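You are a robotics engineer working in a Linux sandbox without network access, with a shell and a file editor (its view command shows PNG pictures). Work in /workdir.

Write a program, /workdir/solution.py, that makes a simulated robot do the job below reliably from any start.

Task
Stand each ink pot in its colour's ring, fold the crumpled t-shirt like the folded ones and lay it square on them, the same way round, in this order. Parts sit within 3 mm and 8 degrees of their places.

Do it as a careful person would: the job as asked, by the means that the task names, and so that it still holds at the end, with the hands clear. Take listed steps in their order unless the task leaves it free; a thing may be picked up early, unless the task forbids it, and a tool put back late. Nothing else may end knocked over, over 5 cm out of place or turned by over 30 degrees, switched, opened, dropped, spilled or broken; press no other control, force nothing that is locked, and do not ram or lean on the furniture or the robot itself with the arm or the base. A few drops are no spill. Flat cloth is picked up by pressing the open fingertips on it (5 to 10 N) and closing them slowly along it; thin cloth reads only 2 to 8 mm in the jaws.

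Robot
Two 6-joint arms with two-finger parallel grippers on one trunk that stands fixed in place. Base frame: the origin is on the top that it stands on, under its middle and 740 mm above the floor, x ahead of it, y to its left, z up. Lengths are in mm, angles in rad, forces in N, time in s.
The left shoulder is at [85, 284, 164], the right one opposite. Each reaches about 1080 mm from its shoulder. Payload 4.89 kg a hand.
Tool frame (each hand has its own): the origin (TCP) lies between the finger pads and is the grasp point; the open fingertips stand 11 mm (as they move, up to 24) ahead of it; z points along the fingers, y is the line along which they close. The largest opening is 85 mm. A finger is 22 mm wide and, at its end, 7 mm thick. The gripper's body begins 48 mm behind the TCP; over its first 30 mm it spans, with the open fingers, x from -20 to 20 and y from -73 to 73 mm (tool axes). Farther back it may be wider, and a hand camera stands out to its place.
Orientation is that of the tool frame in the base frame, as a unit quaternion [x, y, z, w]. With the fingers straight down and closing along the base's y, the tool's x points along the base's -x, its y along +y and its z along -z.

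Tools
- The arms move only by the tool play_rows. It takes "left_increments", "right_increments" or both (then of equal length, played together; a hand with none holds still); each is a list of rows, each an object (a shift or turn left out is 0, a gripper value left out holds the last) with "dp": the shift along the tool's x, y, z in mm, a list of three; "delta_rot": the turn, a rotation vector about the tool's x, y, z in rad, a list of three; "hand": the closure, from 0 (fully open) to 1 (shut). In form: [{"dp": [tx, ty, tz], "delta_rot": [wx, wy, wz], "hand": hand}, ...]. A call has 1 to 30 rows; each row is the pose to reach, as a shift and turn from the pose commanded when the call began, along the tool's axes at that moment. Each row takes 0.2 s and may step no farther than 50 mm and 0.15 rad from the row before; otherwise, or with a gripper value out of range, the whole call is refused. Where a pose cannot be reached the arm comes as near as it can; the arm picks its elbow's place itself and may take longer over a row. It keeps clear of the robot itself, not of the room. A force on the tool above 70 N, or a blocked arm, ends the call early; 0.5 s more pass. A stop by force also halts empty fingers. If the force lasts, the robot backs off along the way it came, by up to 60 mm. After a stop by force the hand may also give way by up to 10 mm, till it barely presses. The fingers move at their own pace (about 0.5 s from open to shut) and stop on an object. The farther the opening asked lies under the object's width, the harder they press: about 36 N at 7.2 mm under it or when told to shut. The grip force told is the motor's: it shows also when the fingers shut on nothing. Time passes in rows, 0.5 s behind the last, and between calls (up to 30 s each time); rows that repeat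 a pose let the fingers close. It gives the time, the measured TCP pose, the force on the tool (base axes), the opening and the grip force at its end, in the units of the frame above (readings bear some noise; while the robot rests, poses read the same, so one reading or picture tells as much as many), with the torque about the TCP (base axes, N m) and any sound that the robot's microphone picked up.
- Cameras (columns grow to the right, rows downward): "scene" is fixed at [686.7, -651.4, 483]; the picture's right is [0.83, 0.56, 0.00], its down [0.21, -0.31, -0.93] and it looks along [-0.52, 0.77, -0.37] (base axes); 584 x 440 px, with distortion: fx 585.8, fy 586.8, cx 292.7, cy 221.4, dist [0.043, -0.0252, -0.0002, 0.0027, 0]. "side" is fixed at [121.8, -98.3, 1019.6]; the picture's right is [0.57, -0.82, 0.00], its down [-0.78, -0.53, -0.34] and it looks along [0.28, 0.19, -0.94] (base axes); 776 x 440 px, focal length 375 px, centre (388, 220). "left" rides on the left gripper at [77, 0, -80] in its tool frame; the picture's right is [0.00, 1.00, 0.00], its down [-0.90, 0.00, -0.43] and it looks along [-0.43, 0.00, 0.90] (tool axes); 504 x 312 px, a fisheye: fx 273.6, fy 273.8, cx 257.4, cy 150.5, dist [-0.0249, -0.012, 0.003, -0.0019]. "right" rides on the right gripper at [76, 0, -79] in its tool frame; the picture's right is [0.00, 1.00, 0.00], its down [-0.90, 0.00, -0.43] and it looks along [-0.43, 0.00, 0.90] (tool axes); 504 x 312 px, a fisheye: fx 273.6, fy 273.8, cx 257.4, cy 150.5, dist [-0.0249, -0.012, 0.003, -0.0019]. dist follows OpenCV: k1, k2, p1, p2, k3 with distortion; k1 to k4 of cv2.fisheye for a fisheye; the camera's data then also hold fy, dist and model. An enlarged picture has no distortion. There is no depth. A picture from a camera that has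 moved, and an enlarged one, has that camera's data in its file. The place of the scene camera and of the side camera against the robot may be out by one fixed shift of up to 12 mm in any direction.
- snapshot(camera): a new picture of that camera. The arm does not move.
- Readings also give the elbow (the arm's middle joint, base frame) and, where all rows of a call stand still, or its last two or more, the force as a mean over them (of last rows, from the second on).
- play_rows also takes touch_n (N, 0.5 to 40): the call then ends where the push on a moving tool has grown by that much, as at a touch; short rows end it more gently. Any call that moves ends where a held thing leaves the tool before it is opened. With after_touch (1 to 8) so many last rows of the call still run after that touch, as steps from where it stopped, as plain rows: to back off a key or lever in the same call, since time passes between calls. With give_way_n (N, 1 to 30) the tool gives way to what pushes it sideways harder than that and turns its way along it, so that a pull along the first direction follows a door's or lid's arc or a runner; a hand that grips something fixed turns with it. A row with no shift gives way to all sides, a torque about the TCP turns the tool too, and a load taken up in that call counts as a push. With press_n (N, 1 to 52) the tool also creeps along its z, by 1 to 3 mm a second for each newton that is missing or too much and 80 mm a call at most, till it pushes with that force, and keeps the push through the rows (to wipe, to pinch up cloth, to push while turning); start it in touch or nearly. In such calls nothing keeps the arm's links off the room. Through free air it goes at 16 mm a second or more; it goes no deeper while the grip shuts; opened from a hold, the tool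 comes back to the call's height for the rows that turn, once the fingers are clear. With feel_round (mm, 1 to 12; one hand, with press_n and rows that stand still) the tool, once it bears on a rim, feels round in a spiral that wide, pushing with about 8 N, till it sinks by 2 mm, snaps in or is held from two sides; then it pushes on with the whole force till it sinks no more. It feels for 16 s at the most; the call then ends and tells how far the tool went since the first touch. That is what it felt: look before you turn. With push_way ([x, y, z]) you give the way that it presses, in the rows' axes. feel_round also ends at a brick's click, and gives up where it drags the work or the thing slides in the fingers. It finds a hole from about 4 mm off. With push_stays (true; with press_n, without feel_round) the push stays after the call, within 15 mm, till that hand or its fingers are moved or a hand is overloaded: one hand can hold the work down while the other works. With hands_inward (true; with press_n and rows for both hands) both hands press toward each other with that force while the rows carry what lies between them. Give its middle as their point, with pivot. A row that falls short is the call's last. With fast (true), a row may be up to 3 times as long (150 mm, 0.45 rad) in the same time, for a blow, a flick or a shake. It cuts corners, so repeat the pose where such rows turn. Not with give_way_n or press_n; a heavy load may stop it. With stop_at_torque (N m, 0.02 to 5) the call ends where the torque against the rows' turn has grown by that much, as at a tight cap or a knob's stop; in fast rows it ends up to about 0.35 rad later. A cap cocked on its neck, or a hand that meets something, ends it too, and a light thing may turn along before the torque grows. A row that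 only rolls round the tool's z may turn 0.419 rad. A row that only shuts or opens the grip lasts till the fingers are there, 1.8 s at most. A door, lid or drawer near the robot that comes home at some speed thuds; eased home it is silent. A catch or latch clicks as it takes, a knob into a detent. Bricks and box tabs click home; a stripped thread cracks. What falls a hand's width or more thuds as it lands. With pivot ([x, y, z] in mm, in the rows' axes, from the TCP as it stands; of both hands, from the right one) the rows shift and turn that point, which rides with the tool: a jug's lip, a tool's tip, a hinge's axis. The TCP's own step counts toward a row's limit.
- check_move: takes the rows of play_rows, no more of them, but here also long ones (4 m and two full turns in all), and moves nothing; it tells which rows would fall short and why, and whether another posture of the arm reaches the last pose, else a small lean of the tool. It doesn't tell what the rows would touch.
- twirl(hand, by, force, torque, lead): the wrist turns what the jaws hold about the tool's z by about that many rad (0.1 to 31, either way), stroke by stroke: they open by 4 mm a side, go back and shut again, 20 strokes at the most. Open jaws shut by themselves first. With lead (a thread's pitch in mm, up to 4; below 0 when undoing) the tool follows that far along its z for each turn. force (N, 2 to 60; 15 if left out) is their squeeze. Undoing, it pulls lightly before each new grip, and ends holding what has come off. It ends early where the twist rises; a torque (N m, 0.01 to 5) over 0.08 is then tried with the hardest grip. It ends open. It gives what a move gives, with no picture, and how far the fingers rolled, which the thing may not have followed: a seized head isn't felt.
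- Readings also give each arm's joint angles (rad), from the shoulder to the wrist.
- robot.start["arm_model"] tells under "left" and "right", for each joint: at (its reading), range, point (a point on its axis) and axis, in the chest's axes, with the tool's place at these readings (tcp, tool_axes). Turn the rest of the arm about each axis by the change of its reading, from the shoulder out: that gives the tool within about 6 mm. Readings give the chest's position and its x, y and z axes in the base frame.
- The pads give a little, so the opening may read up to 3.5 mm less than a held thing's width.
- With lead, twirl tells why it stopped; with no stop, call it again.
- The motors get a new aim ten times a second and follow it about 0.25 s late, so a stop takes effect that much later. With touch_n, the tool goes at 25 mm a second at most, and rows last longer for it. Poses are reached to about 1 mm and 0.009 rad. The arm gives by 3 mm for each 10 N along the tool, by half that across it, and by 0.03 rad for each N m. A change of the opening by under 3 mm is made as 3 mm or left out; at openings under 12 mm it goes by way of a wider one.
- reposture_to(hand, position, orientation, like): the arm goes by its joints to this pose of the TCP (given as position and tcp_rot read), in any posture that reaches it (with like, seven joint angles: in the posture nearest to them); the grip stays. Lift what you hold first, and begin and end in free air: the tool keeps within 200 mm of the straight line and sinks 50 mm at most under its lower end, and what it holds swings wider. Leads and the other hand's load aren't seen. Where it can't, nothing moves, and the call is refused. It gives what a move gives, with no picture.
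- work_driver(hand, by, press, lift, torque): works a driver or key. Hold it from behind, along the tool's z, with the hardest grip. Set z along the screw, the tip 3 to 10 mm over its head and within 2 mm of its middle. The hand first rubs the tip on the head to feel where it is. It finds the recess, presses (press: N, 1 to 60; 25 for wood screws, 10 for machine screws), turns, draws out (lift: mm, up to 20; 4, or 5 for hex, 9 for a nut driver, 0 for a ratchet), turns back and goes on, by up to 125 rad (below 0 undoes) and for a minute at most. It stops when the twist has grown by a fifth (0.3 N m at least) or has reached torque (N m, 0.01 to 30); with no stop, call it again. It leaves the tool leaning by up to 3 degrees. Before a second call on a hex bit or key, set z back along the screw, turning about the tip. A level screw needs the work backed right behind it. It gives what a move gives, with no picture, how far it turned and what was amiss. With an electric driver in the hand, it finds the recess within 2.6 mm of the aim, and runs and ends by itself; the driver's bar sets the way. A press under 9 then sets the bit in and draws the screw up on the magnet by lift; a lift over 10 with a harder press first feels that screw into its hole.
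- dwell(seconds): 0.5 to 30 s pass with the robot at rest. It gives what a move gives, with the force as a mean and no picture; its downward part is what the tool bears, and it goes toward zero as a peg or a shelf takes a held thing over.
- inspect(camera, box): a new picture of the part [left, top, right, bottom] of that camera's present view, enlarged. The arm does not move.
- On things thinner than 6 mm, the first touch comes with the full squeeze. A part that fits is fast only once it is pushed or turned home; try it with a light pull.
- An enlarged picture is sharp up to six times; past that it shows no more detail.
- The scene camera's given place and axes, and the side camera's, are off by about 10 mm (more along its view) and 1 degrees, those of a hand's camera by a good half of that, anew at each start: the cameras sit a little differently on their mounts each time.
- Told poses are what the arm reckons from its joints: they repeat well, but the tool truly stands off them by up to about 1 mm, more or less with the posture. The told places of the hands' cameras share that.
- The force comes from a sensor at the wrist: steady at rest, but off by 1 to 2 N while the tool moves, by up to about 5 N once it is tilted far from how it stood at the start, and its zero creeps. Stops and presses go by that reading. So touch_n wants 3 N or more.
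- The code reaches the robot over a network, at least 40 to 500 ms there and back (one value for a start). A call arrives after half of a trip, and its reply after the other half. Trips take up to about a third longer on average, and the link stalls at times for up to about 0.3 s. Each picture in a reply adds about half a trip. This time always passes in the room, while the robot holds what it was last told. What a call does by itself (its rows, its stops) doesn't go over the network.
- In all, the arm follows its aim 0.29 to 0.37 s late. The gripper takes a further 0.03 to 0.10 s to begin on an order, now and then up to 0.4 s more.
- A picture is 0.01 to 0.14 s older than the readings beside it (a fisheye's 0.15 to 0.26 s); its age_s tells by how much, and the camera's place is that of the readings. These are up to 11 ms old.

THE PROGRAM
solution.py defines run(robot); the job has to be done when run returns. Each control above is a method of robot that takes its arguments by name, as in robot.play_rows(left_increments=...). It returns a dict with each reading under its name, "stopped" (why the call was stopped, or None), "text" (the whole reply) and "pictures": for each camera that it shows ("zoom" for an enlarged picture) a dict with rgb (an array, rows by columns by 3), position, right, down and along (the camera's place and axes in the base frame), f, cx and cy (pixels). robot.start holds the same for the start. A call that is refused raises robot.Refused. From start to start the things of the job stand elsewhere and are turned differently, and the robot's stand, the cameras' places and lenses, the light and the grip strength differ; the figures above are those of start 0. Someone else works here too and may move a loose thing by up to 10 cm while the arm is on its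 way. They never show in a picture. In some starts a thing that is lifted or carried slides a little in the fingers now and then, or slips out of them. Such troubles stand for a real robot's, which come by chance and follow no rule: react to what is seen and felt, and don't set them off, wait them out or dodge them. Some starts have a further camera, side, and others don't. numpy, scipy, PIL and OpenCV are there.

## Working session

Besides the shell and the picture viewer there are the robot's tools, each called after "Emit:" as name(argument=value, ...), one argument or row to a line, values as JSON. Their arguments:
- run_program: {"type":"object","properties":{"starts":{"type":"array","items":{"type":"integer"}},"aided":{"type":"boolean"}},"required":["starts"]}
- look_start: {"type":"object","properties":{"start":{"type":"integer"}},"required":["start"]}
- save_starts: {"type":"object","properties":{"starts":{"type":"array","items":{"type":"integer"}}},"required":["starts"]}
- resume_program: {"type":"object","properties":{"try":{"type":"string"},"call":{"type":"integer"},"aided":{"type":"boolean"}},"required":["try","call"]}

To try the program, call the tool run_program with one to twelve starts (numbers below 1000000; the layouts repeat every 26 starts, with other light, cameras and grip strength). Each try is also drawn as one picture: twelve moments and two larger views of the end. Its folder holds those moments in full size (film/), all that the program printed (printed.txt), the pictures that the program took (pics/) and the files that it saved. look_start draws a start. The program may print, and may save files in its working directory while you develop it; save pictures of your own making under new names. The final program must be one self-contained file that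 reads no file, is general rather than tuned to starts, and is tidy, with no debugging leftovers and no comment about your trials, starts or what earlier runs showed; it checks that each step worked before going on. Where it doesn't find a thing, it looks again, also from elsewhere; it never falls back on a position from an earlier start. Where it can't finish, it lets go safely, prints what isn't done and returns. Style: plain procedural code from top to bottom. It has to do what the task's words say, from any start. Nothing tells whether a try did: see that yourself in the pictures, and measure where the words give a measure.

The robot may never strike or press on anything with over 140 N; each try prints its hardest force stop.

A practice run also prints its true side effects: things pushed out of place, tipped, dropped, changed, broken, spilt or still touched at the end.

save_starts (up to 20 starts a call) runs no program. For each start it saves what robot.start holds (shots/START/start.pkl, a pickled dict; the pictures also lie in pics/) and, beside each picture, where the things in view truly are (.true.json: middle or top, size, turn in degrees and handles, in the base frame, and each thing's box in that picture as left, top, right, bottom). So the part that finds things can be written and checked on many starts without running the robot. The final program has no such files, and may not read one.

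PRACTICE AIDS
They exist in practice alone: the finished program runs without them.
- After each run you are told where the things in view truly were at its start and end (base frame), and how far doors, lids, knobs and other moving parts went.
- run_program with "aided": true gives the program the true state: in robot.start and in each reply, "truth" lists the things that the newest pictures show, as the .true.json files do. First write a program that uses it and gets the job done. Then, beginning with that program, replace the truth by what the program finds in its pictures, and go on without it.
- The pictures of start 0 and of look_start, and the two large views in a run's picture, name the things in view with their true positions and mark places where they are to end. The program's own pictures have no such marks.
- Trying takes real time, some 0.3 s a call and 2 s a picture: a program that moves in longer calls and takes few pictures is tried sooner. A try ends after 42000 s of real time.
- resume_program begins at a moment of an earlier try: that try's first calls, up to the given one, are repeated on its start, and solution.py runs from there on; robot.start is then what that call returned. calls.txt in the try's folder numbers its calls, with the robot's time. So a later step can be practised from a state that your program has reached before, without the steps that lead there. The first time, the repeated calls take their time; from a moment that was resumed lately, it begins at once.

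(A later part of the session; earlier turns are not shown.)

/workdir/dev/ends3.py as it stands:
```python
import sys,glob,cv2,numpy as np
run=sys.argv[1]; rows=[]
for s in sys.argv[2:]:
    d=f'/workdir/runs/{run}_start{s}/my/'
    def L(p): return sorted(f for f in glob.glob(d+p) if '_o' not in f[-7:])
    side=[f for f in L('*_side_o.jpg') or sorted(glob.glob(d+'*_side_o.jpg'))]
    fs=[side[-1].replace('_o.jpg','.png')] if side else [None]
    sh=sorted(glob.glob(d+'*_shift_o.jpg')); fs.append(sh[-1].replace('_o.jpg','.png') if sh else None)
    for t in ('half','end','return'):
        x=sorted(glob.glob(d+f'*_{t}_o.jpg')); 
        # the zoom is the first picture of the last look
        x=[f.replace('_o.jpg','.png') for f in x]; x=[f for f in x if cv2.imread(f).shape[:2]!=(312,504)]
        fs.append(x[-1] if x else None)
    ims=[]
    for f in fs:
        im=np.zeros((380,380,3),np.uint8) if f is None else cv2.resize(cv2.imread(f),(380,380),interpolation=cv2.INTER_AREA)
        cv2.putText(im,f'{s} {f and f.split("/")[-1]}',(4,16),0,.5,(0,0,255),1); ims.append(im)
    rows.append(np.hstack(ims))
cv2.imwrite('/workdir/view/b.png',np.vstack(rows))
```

```bash
cd /workdir; cat dev/fl.sh; for s in 376 378 380; do echo == $s; grep -vE '^  #|pic |   frame|travel room|   round|why' runs/051_start$s/log.txt | sed -n '/^home/,$p' | cut -c1-260 | head -70; done
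```

```text
#!/bin/bash
# fl.sh logfile: the gist
grep -v "^  #\|round\|travel room\|   frame\|pic my\|in ring\|^pot \|^ring\|TRUTH\|KEPT\|^rack\|^patches" $1 | cut -c1-${W:-200}
== 376
home [1106.2, 811.1, 135.8] [221.5, 194.9] berth [716.0, 409.4, 135.8]
   piles (t) [[[362.2, 614.8], 31.0, 91.0], [[352.3, 610.6], 10.0, 89.0]]
look left 6.0 [416.5, 100.0]
 TRUTH {'centre': [821, 580, 21], 'top_z': 67.0, 'own_corners': [[836, 541, 2], [860, 542, 2], [896, 640, 1], [803, 444, 2]], 'lies_open': 0.3, 'neck': [779, 554, 1]}
sleeves [[885.8, 643.6, 246.3], [769.5, 453.9, 30.3]] [1346.6, 1125.7]
KEPT at call 81
plan 0.0 {'left': [[770, 454, 24, 0, 0], [671, 332, 32, 0, 0]], 'right': [[428, -729, 260, 0, 0], [428, -729, 260, 0, 0]]}
   askew {'left': 0.0} room 51.8
   moved? 0.0 of 8941.5
look left 9.0 [621.9, 100.0]
 TRUTH {'centre': [793, 516, 15], 'top_z': 53.0, 'own_corners': [[825, 450, 2], [860, 542, 2], [854, 667, 1], [679, 303, 1]], 'lies_open': 0.4, 'neck': [803, 511, 2]}
sleeves [[850.7, 670.2, -81.6], [679.3, 312.0, 2.1]] [1346.8, 958.8]
KEPT at call 90
BEST [1688.2, [325.0, 65.0, -70.0]] of 419
BEST [330.0, [370.0, 20.0, -50.0]] of 1428
KEPT at call 90
plan 102.8 {'left': [[851, 670, 24, 0, 0], [597, 65, 38, 13, -15]], 'right': [[680, 304, 27, -1, 19], [296, -198, 35, -11, -9]]}
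   askew {'left': 0.0, 'right': 0.0} room 29.0
   moved? 0.0 of 9042.8
look right 13.0 [825.2, 100.0]
 TRUTH {'centre': [396, 9, 10], 'top_z': 38.0, 'own_corners': [[215, 32, 2], [436, 191, 1], [606, 73, 1], [292, -203, 1]], 'lies_open': 0.5, 'neck': [380, 20, 6]}
plan 118.7 {'left': [[440, 210, 25, 0, 0], [389, 289, 37, -5, 14]], 'right': [[223, 33, 25, 0, 0], [140, 193, 37, -26, 21]]}
   askew {'left': 0.0, 'right': 0.0} room 26.5
   moved? 0.0 of 7114.5
look right 14.8 [1194.8, 100.0]
 TRUTH {'centre': [299, 101, 7], 'top_z': 35.0, 'own_corners': [[118, 209, 11], [368, 285, 2], [496, 67, 1], [105, -52, 3]], 'lies_open': 0.8, 'neck': [358, -73, 2]}
frame [361.0, -91.7, -70.8] hem -355.8 tips [[0.7, 51.6], [-0.9, -47.5]] edges [[-129.3, 149.2], [-216.6, 206.5], [-157.3, 165.8], [-159.0, 160.7], [124.9, 124.9]]
   flat? hem -355.8 edges [[-160.4, -158.9, -158.4, -157.3, -157.8, -198.0, -224.5], [156.5, 161.8, 163.3, 163.8, 165.3, 194.3, 199.6]] printed 0.0
plan 702.4 {'left': [[379, 289, 26, -10, 0], [391, 289, 39, -10, 15]], 'right': [[127, 190, 25, -40, 0], [142, 195, 39, -29, 15]]}
   askew {'left': -20.0, 'right': -20.0} room 21.1
   moved? 0.0 of 5746.5
look right 14.8 [1170.0, 99.3]
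 TRUTH {'centre': [312, 111, 7], 'top_z': 36.0, 'own_corners': [[137, 221, 2], [393, 300, 4], [505, 77, 1], [206, -6, 1]], 'lies_open': 0.8, 'neck': [366, -63, 2]}
frame [373.2, -81.0, -72.3] hem -364.2 tips [[-1.1, 49.3], [1.3, -54.0]] edges [[-139.3, 144.8], [-184.5, 202.6], [-161.7, 159.5], [-159.8, 157.6], [117.0, 117.0]]
   flat? hem -364.2 edges [[-155.7, -161.0, -162.1, -162.2, -162.3, -166.6, -174.8], [155.5, 157.3, 157.7, 158.1, 158.9, 184.4, 195.7]] printed 0.0
plan 1059.3 {'left': [[401, 310, 26, -9, -4], [389, 289, 37, -5, 14]], 'right': [[152, 205, 25, -40, -1], [142, 195, 39, -29, 15]]}
   askew {'left': 0.0, 'right': -20.0} room 22.9
   moved? 0.0 of 4743.0
look right 14.8 [1111.6, 100.0]
 TRUTH {'centre': [294, 112, 8], 'top_z': 48.0, 'own_corners': [[142, 203, 1], [373, 296, 2], [485, 75, 1], [195, -10, 1]], 'lies_open': 0.7, 'neck': [338, -44, 2]}
frame [348.6, -49.3, -71.6] hem -342.4 tips [[6.4, 43.3], [-7.1, -54.1]] edges [[-184.4, 188.5], [-181.2, 188.0], [-162.7, 155.2], [-144.3, 158.5], [96.5, 96.5]]
   flat? hem -342.4 edges [[-145.4, -154.4, -159.2, -161.6, -162.0, -163.9, -172.9], [156.3, 154.8, 155.8, 155.3, 155.8, 156.7, 189.5]] printed 0.0
plan 1073.6 {'left': [[385, 310, 26, -10, 0], [391, 289, 39, -10, 15]], 'right': [[144, 211, 25, -40, -1], [142, 195, 39, -29, 15]]}
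   askew {'left': -20.0, 'right': -20.0} room 14.7
   moved? 0.0 of 5280.8
look right 14.8 [1119.4, 100.0]
 TRUTH {'centre': [297, 110, 8], 'top_z': 50.0, 'own_corners': [[143, 216, 4], [367, 304, 2], [493, 80, 1], [211, 18, 1]], 'lies_open': 0.7, 'neck': [345, -68, 2]}
frame [345.3, -80.7, -75.2] hem -372.9 tips [[6.4, 39.7], [-4.9, -74.1]] edges [[-123.9, 148.4], [-155.0, 200.8], [-151.7, 154.4], [-152.5, 148.3], [103.1, 103.1]]
   flat? hem -372.9 edges [[-151.7, -156.1, -154.7, -155.1, -152.9, -152.7, -149.4], [140.8, 145.8, 149.5, 152.3, 155.2, 190.1, 198.4]] printed 0.0
plan 1080.5 {'left': [[375, 307, 26, -10, 0], [391, 289, 39, -10, 15]], 'right': [[141, 208, 25, -40, -1], [142, 195, 39, -29, 15]]}
   askew {'left': -20.0, 'right': -20.0} room 14.4
   moved? 0.0 of 5683.5
look right 13.8 [1107.9, 100.0]
 TRUTH {'centre': [295, 109, 8], 'top_z': 49.0, 'own_corners': [[146, 218, 3], [362, 299, 1], [500, 88, 1], [219, 15, 1]], 'lies_open': 0.7, 'neck': [344, -72, 2]}
look right 16.8 [1107.9, 100.0]
 TRUTH {'centre': [295, 109, 8], 'top_z': 49.0, 'own_corners': [[146, 218, 3], [362, 299, 1], [500, 88, 1], [219, 15, 1]], 'lies_open': 0.7, 'neck': [344, -72, 2]}
look right 13.8 [1108.7, 100.0]
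 TRUTH {'centre': [295, 109, 8], 'top_z': 49.0, 'own_corners': [[146, 218, 3], [362, 299, 1], [500, 88, 1], [219, 15, 1]], 'lies_open': 0.7, 'neck': [344, -72, 2]}
look right 16.8 [1109.6, 100.0]
 TRUTH {'centre': [295, 109, 8], 'top_z': 49.0, 'own_corners': [[146, 218, 3], [362, 299, 1], [500, 88, 1], [219, 15, 1]], 'lies_open': 0.7, 'neck': [344, -72, 2]}
GAVE UP the t-shirt could not be spread out
== 378
home [1102.9, 812.1, 135.0] [218.5, 194.1] berth [714.0, 423.2, 135.0]
   piles (t) [[[362.2, 614.8], 31.0, 91.0], [[352.3, 610.6], 10.0, 89.0]]
look left 15.8 [418.0, 100.0]
 TRUTH {'centre': [859, 617, 21], 'top_z': 67.0, 'own_corners': [[888, 587, 2], [910, 597, 2], [904, 701, 1], [896, 485, 2]], 'lies_open': 0.3, 'neck': [831, 576, 1]}
sleeves [[894.0, 709.9, 270.0], [864.3, 487.1, 58.7]] [1404.4, 1212.4]
KEPT at call 95
plan 2.2 {'left': [[864, 487, 24, 0, 0], [705, 308, 32, 0, 0]], 'right': [[428, -729, 260, 0, 0], [428, -729, 260, 0, 0]]}
   askew {'left': 0.0} room 30.5
   moved? 0.0 of 9173.2
look left 9.2 [762.0, 93.3]
 TRUTH {'centre': [811, 506, 12], 'top_z': 45.0, 'own_corners': [[873, 433, 2], [908, 594, 2], [830, 685, 1], [710, 270, 1]], 'lies_open': 0.5, 'neck': [825, 500, 2]}
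look left 18.8 [771.8, 97.3]
 TRUTH {'centre': [811, 506, 12], 'top_z': 45.0, 'own_corners': [[873, 433, 2], [908, 594, 2], [830, 685, 1], [710, 270, 1]], 'lies_open': 0.5, 'neck': [825, 500, 2]}
sleeves [[824.2, 685.4, -55.7], [705.8, 292.3, -21.0]] [1343.9, 961.5]
KEPT at call 106
BEST [3352.2, [355.0, 80.0, -60.0]] of 412
BEST [839.7, [310.0, 50.0, -50.0]] of 1383
KEPT at call 106
plan 242.9 {'left': [[824, 685, 24, 0, 0], [540, 102, 37, 7, -32]], 'right': [[703, 285, 27, 7, 18], [236, -168, 35, -11, -9]]}
   askew {'left': 0.0, 'right': 0.0} room 22.8
   moved? 0.0 of 9155.2
look right 13.5 [865.1, 100.0]
 TRUTH {'centre': [339, 21, 8], 'top_z': 33.0, 'own_corners': [[167, 47, 2], [349, 223, 2], [551, 104, 7], [216, -188, 14]], 'lies_open': 0.6, 'neck': [327, 25, 6]}
plan 467.1 {'left': [[356, 245, 27, -19, -23], [383, 314, 39, -16, 8]], 'right': [[162, 8, 26, -6, -8], [151, 174, 37, -29, 16]]}
   askew {'left': 0.0, 'right': 0.0} room 17.0
   moved? 0.0 of 4113.0
look right 14.0 [1154.2, 100.0]
 TRUTH {'centre': [320, 108, 7], 'top_z': 33.0, 'own_corners': [[177, 223, 2], [377, 312, 2], [521, 119, 1], [222, -6, 1]], 'lies_open': 0.8, 'neck': [392, -66, 2]}
frame [396.2, -76.0, -67.7] hem -367.7 tips [[-1.1, 53.5], [0.5, -47.4]] edges [[-112.7, 127.7], [-174.5, 203.5], [-148.0, 163.2], [-156.8, 157.6], [99.8, 140.7]]
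   flat? hem -367.7 edges [[-159.8, -159.0, -158.1, -155.8, -152.4, -188.1, -188.8], [151.0, 155.3, 157.5, 158.4, 159.3, 180.5, 200.9]] printed 0.0
plan 1654.5 {'left': [[379, 327, 27, -17, -10], [383, 314, 39, -16, 8]], 'right': [[151, 176, 25, -39, 10], [151, 177, 40, -29, 8]]}
   askew {'left': 0.0, 'right': -45.0} room 17.0
   moved? 0.0 of 4542.8
look right 14.0 [1084.2, 100.0]
 TRUTH {'centre': [314, 106, 8], 'top_z': 40.0, 'own_corners': [[157, 165, 2], [367, 318, 2], [516, 110, 1], [251, -2, 1]], 'lies_open': 0.7, 'neck': [376, -71, 2]}
frame [385.4, -82.0, -71.9] hem -385.1 tips [[3.0, 24.4], [5.8, -76.1]] edges [[-111.7, 101.6], [-162.5, 179.8], [-135.3, 136.0], [-157.5, 132.1], [12.6, 129.6]]
   flat? hem -385.1 edges [[-145.2, -174.0, -157.2, -148.0, -137.8, -131.0, -166.8], [127.5, 130.1, 133.1, 136.6, 139.7, 162.2, 185.6]] printed 0.0
plan 1764.1 {'left': [[372, 333, 27, -16, -11], [383, 314, 39, -16, 8]], 'right': [[150, 176, 25, -39, 9], [151, 177, 40, -29, 8]]}
   askew {'left': 0.0, 'right': -45.0} room 17.0
   moved? 0.0 of 4842.0
look right 14.0 [1015.0, 100.0]
 TRUTH {'centre': [311, 109, 9], 'top_z': 41.0, 'own_corners': [[170, 178, 2], [368, 316, 2], [515, 101, 1], [265, 15, 1]], 'lies_open': 0.7, 'neck': [357, -70, 2]}
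frame [436.1, -45.9, -61.3] hem -368.1 tips [[-6.5, 16.5], [9.0, -17.2]] edges [[-149.9, 121.8], [-175.9, 159.2], [-148.7, 115.1], [-163.5, 120.4], [90.4, 90.4]]
   flat? hem -368.1 edges [[-165.7, -156.2, -148.0, -150.4, -152.3, -161.4, -174.6], [130.9, 125.8, 121.4, 118.2, 114.3, 110.6, 122.7]] printed 0.0
plan 1730.8 {'left': [[373, 332, 27, -16, -11], [383, 314, 39, -16, 8]], 'right': [[152, 177, 25, -39, 9], [151, 177, 40, -29, 8]]}
   askew {'left': 0.0, 'right': -45.0} room 17.0
   moved? 0.0 of 4819.5
look right 14.0 [979.2, 100.0]
 TRUTH {'centre': [300, 114, 9], 'top_z': 46.0, 'own_corners': [[184, 170, 2], [366, 319, 2], [531, 75, 1], [272, 44, 1]], 'lies_open': 0.6, 'neck': [332, -63, 2]}
frame [373.5, -51.1, -74.1] hem -347.4 tips [[-2.6, 17.5], [10.7, -101.7]] edges [[-161.2, 142.2], [-164.0, 158.9], [-155.9, 110.6], [-172.0, 122.7], [113.5, 113.5]]
   flat? hem -347.4 edges [[-178.2, -180.5, -156.4, -150.6, -149.4, -146.3, -143.4], [111.9, 113.1, 114.4, 115.2, 114.6, 161.2, 177.6]] printed 0.0
plan 1961.1 {'left': [[371, 334, 27, -17, -10], [383, 314, 39, -16, 8]], 'right': [[146, 184, 25, -39, 10], [151, 177, 40, -29, 8]]}
   askew {'left': 0.0, 'right': -45.0} room 17.0
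   moved? 0.0 of 4963.5
look right 19.5 [945.6, 100.0]
 TRUTH {'centre': [297, 111, 9], 'top_z': 52.0, 'own_corners': [[188, 167, 1], [365, 315, 2], [520, 78, 1], [302, 33, 1]], 'lies_open': 0.6, 'neck': [326, -69, 2]}
look right 16.6 [943.7, 100.0]
 TRUTH {'centre': [297, 111, 9], 'top_z': 52.0, 'own_corners': [[188, 167, 1], [365, 315, 2], [520, 78, 1], [302, 33, 1]], 'lies_open': 0.6, 'neck': [326, -69, 2]}
sleeves [[287.4, -74.7, 129.0], [507.5, 80.6, -216.0]] [544.5, 671.4]
KEPT at call 177
BEST [3352.2, [355.0, 80.0, -60.0]] of 412
GAVE UP there is no place where both arms can work the t-shirt and bring it to the pile
== 380
home [1108.3, 809.2, 136.2] [222.0, 193.1] berth [720.8, 404.8, 136.2]
   piles (t) [[[362.2, 614.8], 31.0, 91.0], [[352.3, 610.6], 10.0, 89.0]]
look left 6.0 [420.4, 100.0]
 TRUTH {'centre': [786, 598, 21], 'top_z': 67.0, 'own_corners': [[802, 560, 3], [827, 561, 2], [860, 660, 1], [772, 462, 2]], 'lies_open': 0.3, 'neck': [746, 571, 1]}
sleeves [[854.1, 665.7, 249.0], [745.0, 470.3, 33.1]] [1345.1, 1123.3]
KEPT at call 92
plan 0.0 {'left': [[745, 470, 24, 0, 0], [654, 352, 32, 0, 0]], 'right': [[428, -729, 260, 0, 0], [428, -729, 260, 0, 0]]}
   askew {'left': 0.0} room 56.0
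   moved? 0.0 of 9411.8
look left 9.0 [595.3, 100.0]
 TRUTH {'centre': [765, 543, 16], 'top_z': 57.0, 'own_corners': [[798, 486, 2], [827, 561, 2], [825, 687, 1], [651, 332, 1]], 'lies_open': 0.4, 'neck': [768, 537, 2]}
sleeves [[821.7, 687.6, -81.6], [658.3, 334.6, -17.1]] [1344.3, 963.0]
KEPT at call 101
BEST [1533.2, [325.0, 65.0, -70.0]] of 407
BEST [294.3, [370.0, 20.0, -50.0]] of 1430
KEPT at call 101
plan 95.1 {'left': [[822, 688, 24, 0, 0], [600, 62, 38, 6, -8]], 'right': [[656, 327, 27, 6, 19], [296, -198, 35, -11, -9]]}
   askew {'left': -0.0, 'right': 0.0} room 29.0
   moved? 0.0 of 9155.2
look right 13.0 [842.2, 100.0]
 TRUTH {'centre': [397, 13, 9], 'top_z': 38.0, 'own_corners': [[218, 48, 2], [422, 206, 1], [610, 57, 10], [297, -199, 1]], 'lies_open': 0.6, 'neck': [382, 26, 6]}
plan 93.9 {'left': [[427, 214, 24, 0, 0], [389, 289, 37, -5, 14]], 'right': [[221, 46, 24, 0, 0], [140, 193, 37, -26, 21]]}
   askew {'left': 0.0, 'right': 0.0} room 29.2
   moved? 0.0 of 7609.5
look right 14.8 [1233.3, 98.8]
 TRUTH {'centre': [315, 93, 7], 'top_z': 31.0, 'own_corners': [[134, 231, 6], [373, 300, 2], [494, 79, 1], [192, -41, 1]], 'lies_open': 0.8, 'neck': [381, -85, 2]}
frame [388.5, -103.7, -70.0] hem -376.5 tips [[0.3, 50.0], [-0.3, -53.3]] edges [[-140.8, 132.0], [-200.9, 195.8], [-162.1, 162.0], [-158.4, 155.2], [-131.3, 136.3]]
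   flat? hem -376.5 edges [[-156.1, -158.3, -159.6, -160.3, -161.2, -172.5, -187.0], [152.9, 154.4, 156.5, 158.5, 160.9, 196.2, 196.9]] printed 0.0
plan 964.7 {'left': [[388, 299, 26, -9, -4], [389, 289, 37, -5, 14]], 'right': [[165, 207, 25, -40, -1], [142, 195, 39, -29, 15]]}
   askew {'left': -0.0, 'right': -20.0} room 23.2
   moved? 0.0 of 5141.2
look right 14.8 [1183.6, 98.9]
 TRUTH {'centre': [312, 96, 8], 'top_z': 36.0, 'own_corners': [[124, 220, 2], [375, 306, 2], [493, 79, 1], [235, -63, 1]], 'lies_open': 0.8, 'neck': [373, -73, 2]}
frame [385.6, -89.1, -68.7] hem -378.7 tips [[-6.0, 44.8], [5.9, -48.7]] edges [[-151.0, 156.3], [-179.6, 186.4], [-151.8, 155.7], [-156.6, 152.9], [-147.0, -92.4]]
   flat? hem -378.7 edges [[-159.5, -157.2, -154.8, -153.9, -153.1, -153.1, -162.8], [153.6, 151.9, 154.7, 155.6, 155.6, 155.9, 182.9]] printed 0.0
plan 1187.1 {'left': [[388, 295, 26, -10, 1], [391, 289, 39, -10, 15]], 'right': [[132, 212, 25, -40, 2], [142, 195, 39, -29, 15]]}
   askew {'left': -20.0, 'right': -20.0} room 13.8
   moved? 0.0 of 5575.5
look right 14.8 [1275.3, 97.3]
 TRUTH {'centre': [325, 92, 6], 'top_z': 38.0, 'own_corners': [[135, 209, 2], [374, 321, 1], [517, 79, 1], [240, -75, 1]], 'lies_open': 0.8, 'neck': [399, -85, 2]}
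frame [406.7, -102.1, -67.1] hem -391.2 tips [[-0.8, 48.9], [0.6, -52.0]] edges [[-142.4, 142.1], [-194.4, 200.7], [-161.0, 160.5], [-158.9, 154.5], [-156.3, 145.5]]
   flat? hem -391.2 edges [[-153.5, -156.9, -158.3, -159.7, -159.3, -159.9, -174.7], [153.0, 154.3, 156.3, 157.7, 159.6, 161.6, 188.3]] printed 0.0
plan 927.6 {'left': [[382, 309, 26, -10, 0], [391, 289, 39, -10, 15]], 'right': [[144, 206, 25, -40, -2], [142, 195, 39, -29, 15]]}
   askew {'left': -20.0, 'right': -20.0} room 16.0
   moved? 0.0 of 5712.8
look right 14.8 [1263.8, 96.8]
 TRUTH {'centre': [318, 96, 8], 'top_z': 43.0, 'own_corners': [[130, 211, 2], [382, 320, 1], [512, 67, 1], [193, -63, 1]], 'lies_open': 0.8, 'neck': [373, -83, 2]}
look right 20.8 [1264.6, 100.0]
 TRUTH {'centre': [318, 96, 8], 'top_z': 43.0, 'own_corners': [[130, 211, 2], [382, 320, 1], [512, 67, 1], [193, -63, 1]], 'lies_open': 0.8, 'neck': [373, -83, 2]}
frame [391.5, -89.7, -68.9] hem -395.1 tips [[8.3, 28.0], [-8.8, -37.4]] edges [[-112.8, 180.3], [-193.5, 197.3], [-157.3, 157.7], [-159.9, 158.5], [-158.7, 135.7]]
   flat? hem -395.1 edges [[-156.3, -159.8, -160.1, -158.6, -158.8, -156.8, -157.2], [158.8, 158.5, 158.4, 158.1, 157.6, 158.0, 158.4]] printed 0.0
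plan 1401.0 {'left': [[389, 310, 26, -10, 0], [391, 289, 39, -10, 15]], 'right': [[132, 205, 25, -37, 17], [141, 196, 40, -27, 13]]}
   askew {'left': -20.0, 'right': -45.0} room 18.2
   moved? 0.0 of 5503.5
look right 13.6 [1277.5, 100.0]
 TRUTH {'centre': [320, 86, 6], 'top_z': 31.0, 'own_corners': [[140, 192, 2], [380, 318, 1], [522, 68, 1], [223, -77, 1]], 'lies_open': 0.8, 'neck': [384, -92, 2]}
sleeves [[208.0, -98.5, 85.8], [532.9, 29.7, -201.8]] [539.2, 652.6]
KEPT at call 170
BEST [1533.2, [325.0, 65.0, -70.0]] of 407
BEST [1805.1, [370.0, 35.0, -50.0]] of 1430
KEPT at call 170
plan 1605.1 {'left': [[216, -84, 25, -20, -35], [607, 75, 38, -10, -3]], 'right': [[533, 30, 24, 0, 0], [296, -183, 35, -11, -9]]}
   askew {'left': 65.0, 'right': 0.0} room 5.0
   moved? 0.0 of 4979.2
look right 13.0 [665.0, 100.0]
 TRUTH {'centre': [343, -55, 12], 'top_z': 52.0, 'own_corners': [[460, 122, 3], [267, -44, 2], [305, -213, 3], [438, -159, 7]], 'lies_open': 0.4, 'neck': [293, -85, 42]}
plan 98.3 {'left': [[423, 132, 26, -8, -6], [389, 289, 37, -5, 14]], 'right': [[199, -29, 24, 0, 0], [140, 193, 37, -26, 21]]}
   askew {'left': 0.0, 'right': 0.0} room 29.2
   moved? 0.0 of 7411.5
look right 14.8 [1093.5, 100.0]
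```

```bash
cd /workdir && python3 dev/ends3.py 051 365 366 375 386 379
```

```text
(no output)
```

View /workdir/view/b.png

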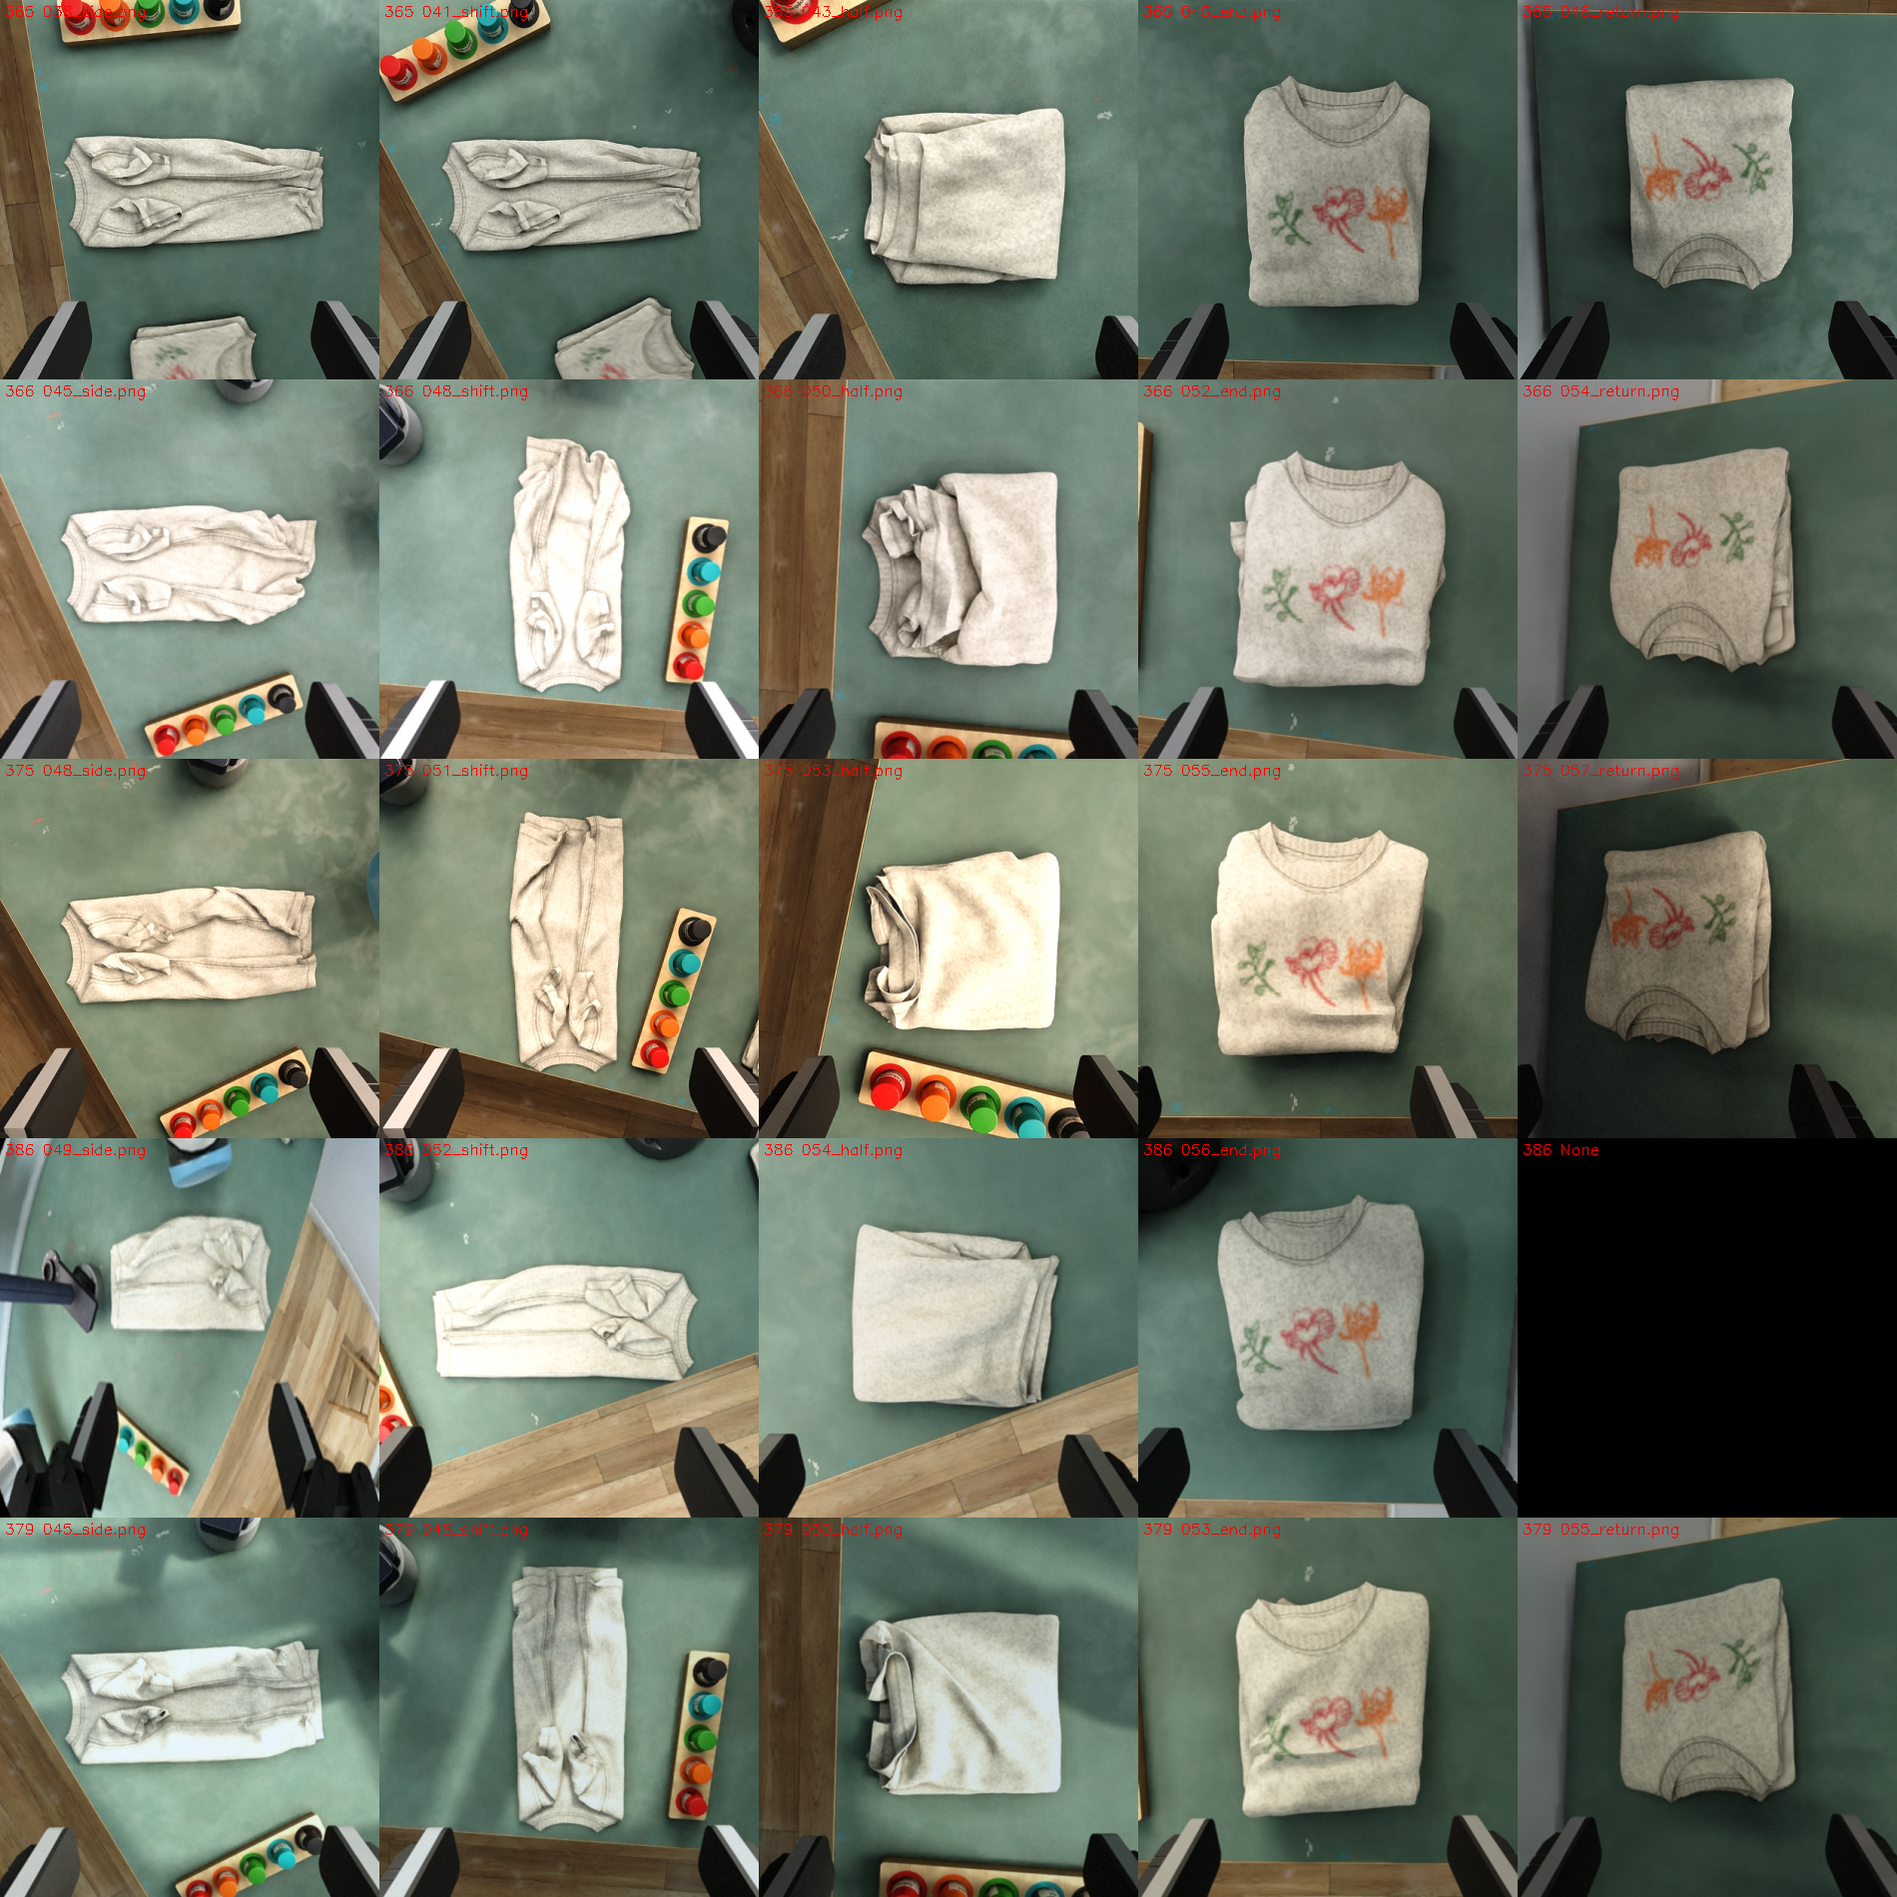

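```bash
cd /workdir && ls runs/051_start376/my | grep -E 'flat|swung|hang' ; ls runs/051_start380/my | grep -E 'flat|swung|hang'; cat dev/mont.py; grep -n -A22 "^plan 118.7" runs/051_start376/log.txt | cut -c1-250
```

```text
034_hang.png
035_swung.pkl
035_swung.png
035_swung_o.jpg
036_swung.pkl
036_swung.png
037_flat.pkl
037_flat.png
037_flat_o.jpg
038_flat.pkl
038_flat.png
039_flat.pkl
039_flat.png
039_flat_o.jpg
040_flat.pkl
040_flat.png
041_flat.pkl
041_flat.png
041_flat_o.jpg
042_flat.pkl
042_flat.png
043_flat.pkl
043_flat.png
043_flat_o.jpg
044_flat.pkl
044_flat.png
036_hang.png
037_swung.pkl
037_swung.png
037_swung_o.jpg
038_swung.pkl
038_swung.png
039_flat.pkl
039_flat.png
039_flat_o.jpg
040_flat.pkl
040_flat.png
041_flat.pkl
041_flat.png
041_flat_o.jpg
042_flat.pkl
042_flat.png
043_flat.pkl
043_flat.png
043_flat_o.jpg
044_flat.pkl
044_flat.png
045_flat.pkl
045_flat.png
045_flat_o.jpg
046_flat.pkl
046_flat.png
046_flat_o.jpg
047_flat.pkl
047_flat.png
050_hang.png
051_swung.pkl
051_swung.png
051_swung_o.jpg
052_swung.pkl
052_swung.png
053_flat.pkl
053_flat.png
053_flat_o.jpg
054_flat.pkl
054_flat.png
055_flat.pkl
055_flat.png
055_flat_o.jpg
056_flat.pkl
056_flat.png
057_flat.pkl
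057_flat.png
057_flat_o.jpg
058_flat.pkl
058_flat.png
059_flat.pkl
059_flat.png
059_flat_o.jpg
060_flat.pkl
060_flat.png
063_hang.png
import pickle,sys,numpy as np,cv2
def mont(imgs,cols,path,labels=None):
    h=max(i.shape[0] for i in imgs); w=max(i.shape[1] for i in imgs)
    rows=(len(imgs)+cols-1)//cols
    M=np.zeros((rows*h,cols*w,3),np.uint8)
    for k,i in enumerate(imgs):
        i=np.ascontiguousarray(i).copy()
        if i.ndim==2: i=np.dstack([i]*3)
        if labels: 
            cv2.putText(i,str(labels[k]),(5,20),0,0.6,(0,0,0),3);cv2.putText(i,str(labels[k]),(5,20),0,0.6,(255,255,0),1)
        M[k//cols*h:k//cols*h+i.shape[0],k%cols*w:k%cols*w+i.shape[1]]=i
    cv2.imwrite(path,M[:,:,::-1])
415:plan 118.7 {'left': [[440, 210, 25, 0, 0], [389, 289, 37, -5, 14]], 'right': [[223, 33, 25, 0, 0], [140, 193, 37, -26, 21]]}
416-   askew {'left': 0.0, 'right': 0.0} room 26.5
417-   travel room 34.1
418-  #102 t=243.4 real=734 rows=10  l:[440, 211, 74] e=1 F=[-0.5, 0.0, 0.9]  w=33.8 r:[224, 33, 73] e=1 F=[0.4, 0.0, 0.1]  w=34.6  
419-  pic my/036_swung call 103
420-   moved? 0.0 of 7114.5
421-  #104 t=245.2 real=748 rows=5  l:[440, 210, 28] e=2 F=[0.5, -1.3, 5.3]  w=2.9 r:[224, 34, 29] e=3 F=[1.3, -0.9, 8.5]  w=3.2  
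422-  #105 t=250.9 real=811 rows=25  l:[551, -118, 442] e=3 F=[-0.5, -0.5, -0.6]  w=2.9 r:[297, -228, 448] e=4 F=[-1.5, 0.1, -1.0]  w=3.2  
423-  #107 t=257.9 real=903 rows=16  l:[386, 289, 38] e=3 F=[0.3, -0.8, 0.9]  w=2.9 r:[142, 193, 40] e=3 F=[-1.5, -1.0, -2.4]  w=2.9  
424-  #108 t=259.0 real=918 rows=1  l:[387, 289, 38] e=1 F=[-0.1, -0.5, 0.5]  w=40.0 r:[142, 193, 40] e=0 F=[-1.3, -0.4, -2.2]  w=40.0  
425-  #109 t=260.0 real=927 rows=1  l:[387, 288, 73] e=1 F=[0.4, -0.4, 0.0]  w=40.0 r:[142, 194, 74] e=1 F=[-1.5, -0.5, -2.6]  w=40.0  
426-   travel room 28.7
427-  #110 t=262.7 real=929 rows=10  l:[512, 586, 260] e=2 F=[0.2, -0.3, 0.5]  w=40.0 r:[372, 82, 448] e=1 F=[-1.5, -0.5, -0.9]  w=85.3  
428-  pic my/037_flat call 111
429-look right 14.8 [1194.8, 100.0]
430- TRUTH {'centre': [299, 101, 7], 'top_z': 35.0, 'own_corners': [[118, 209, 11], [368, 285, 2], [496, 67, 1], [105, -52, 3]], 'lies_open': 0.8, 'neck': [358, -73, 2]}
431-frame [361.0, -91.7, -70.8] hem -355.8 tips [[0.7, 51.6], [-0.9, -47.5]] edges [[-129.3, 149.2], [-216.6, 206.5], [-157.3, 165.8], [-159.0, 160.7], [124.9, 124.9]]
432-   flat? hem -355.8 edges [[-160.4, -158.9, -158.4, -157.3, -157.8, -198.0, -224.5], [156.5, 161.8, 163.3, 163.8, 165.3, 194.3, 199.6]] printed 0.0
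433-plan 702.4 {'left': [[379, 289, 26, -10, 0], [391, 289, 39, -10, 15]], 'right': [[127, 190, 25, -40, 0], [142, 195, 39, -29, 15]]}
434-   askew {'left': -20.0, 'right': -20.0} room 21.1
435-   travel room 13.8
436-  #112 t=270.9 real=938 rows=22  l:[380, 288, 74] e=2 F=[0.2, -0.4, 0.9]  w=33.8 r:[128, 189, 75] e=1 F=[-2.9, -0.1, -2.0]  w=33.8  
437-  pic my/038_flat call 113
```

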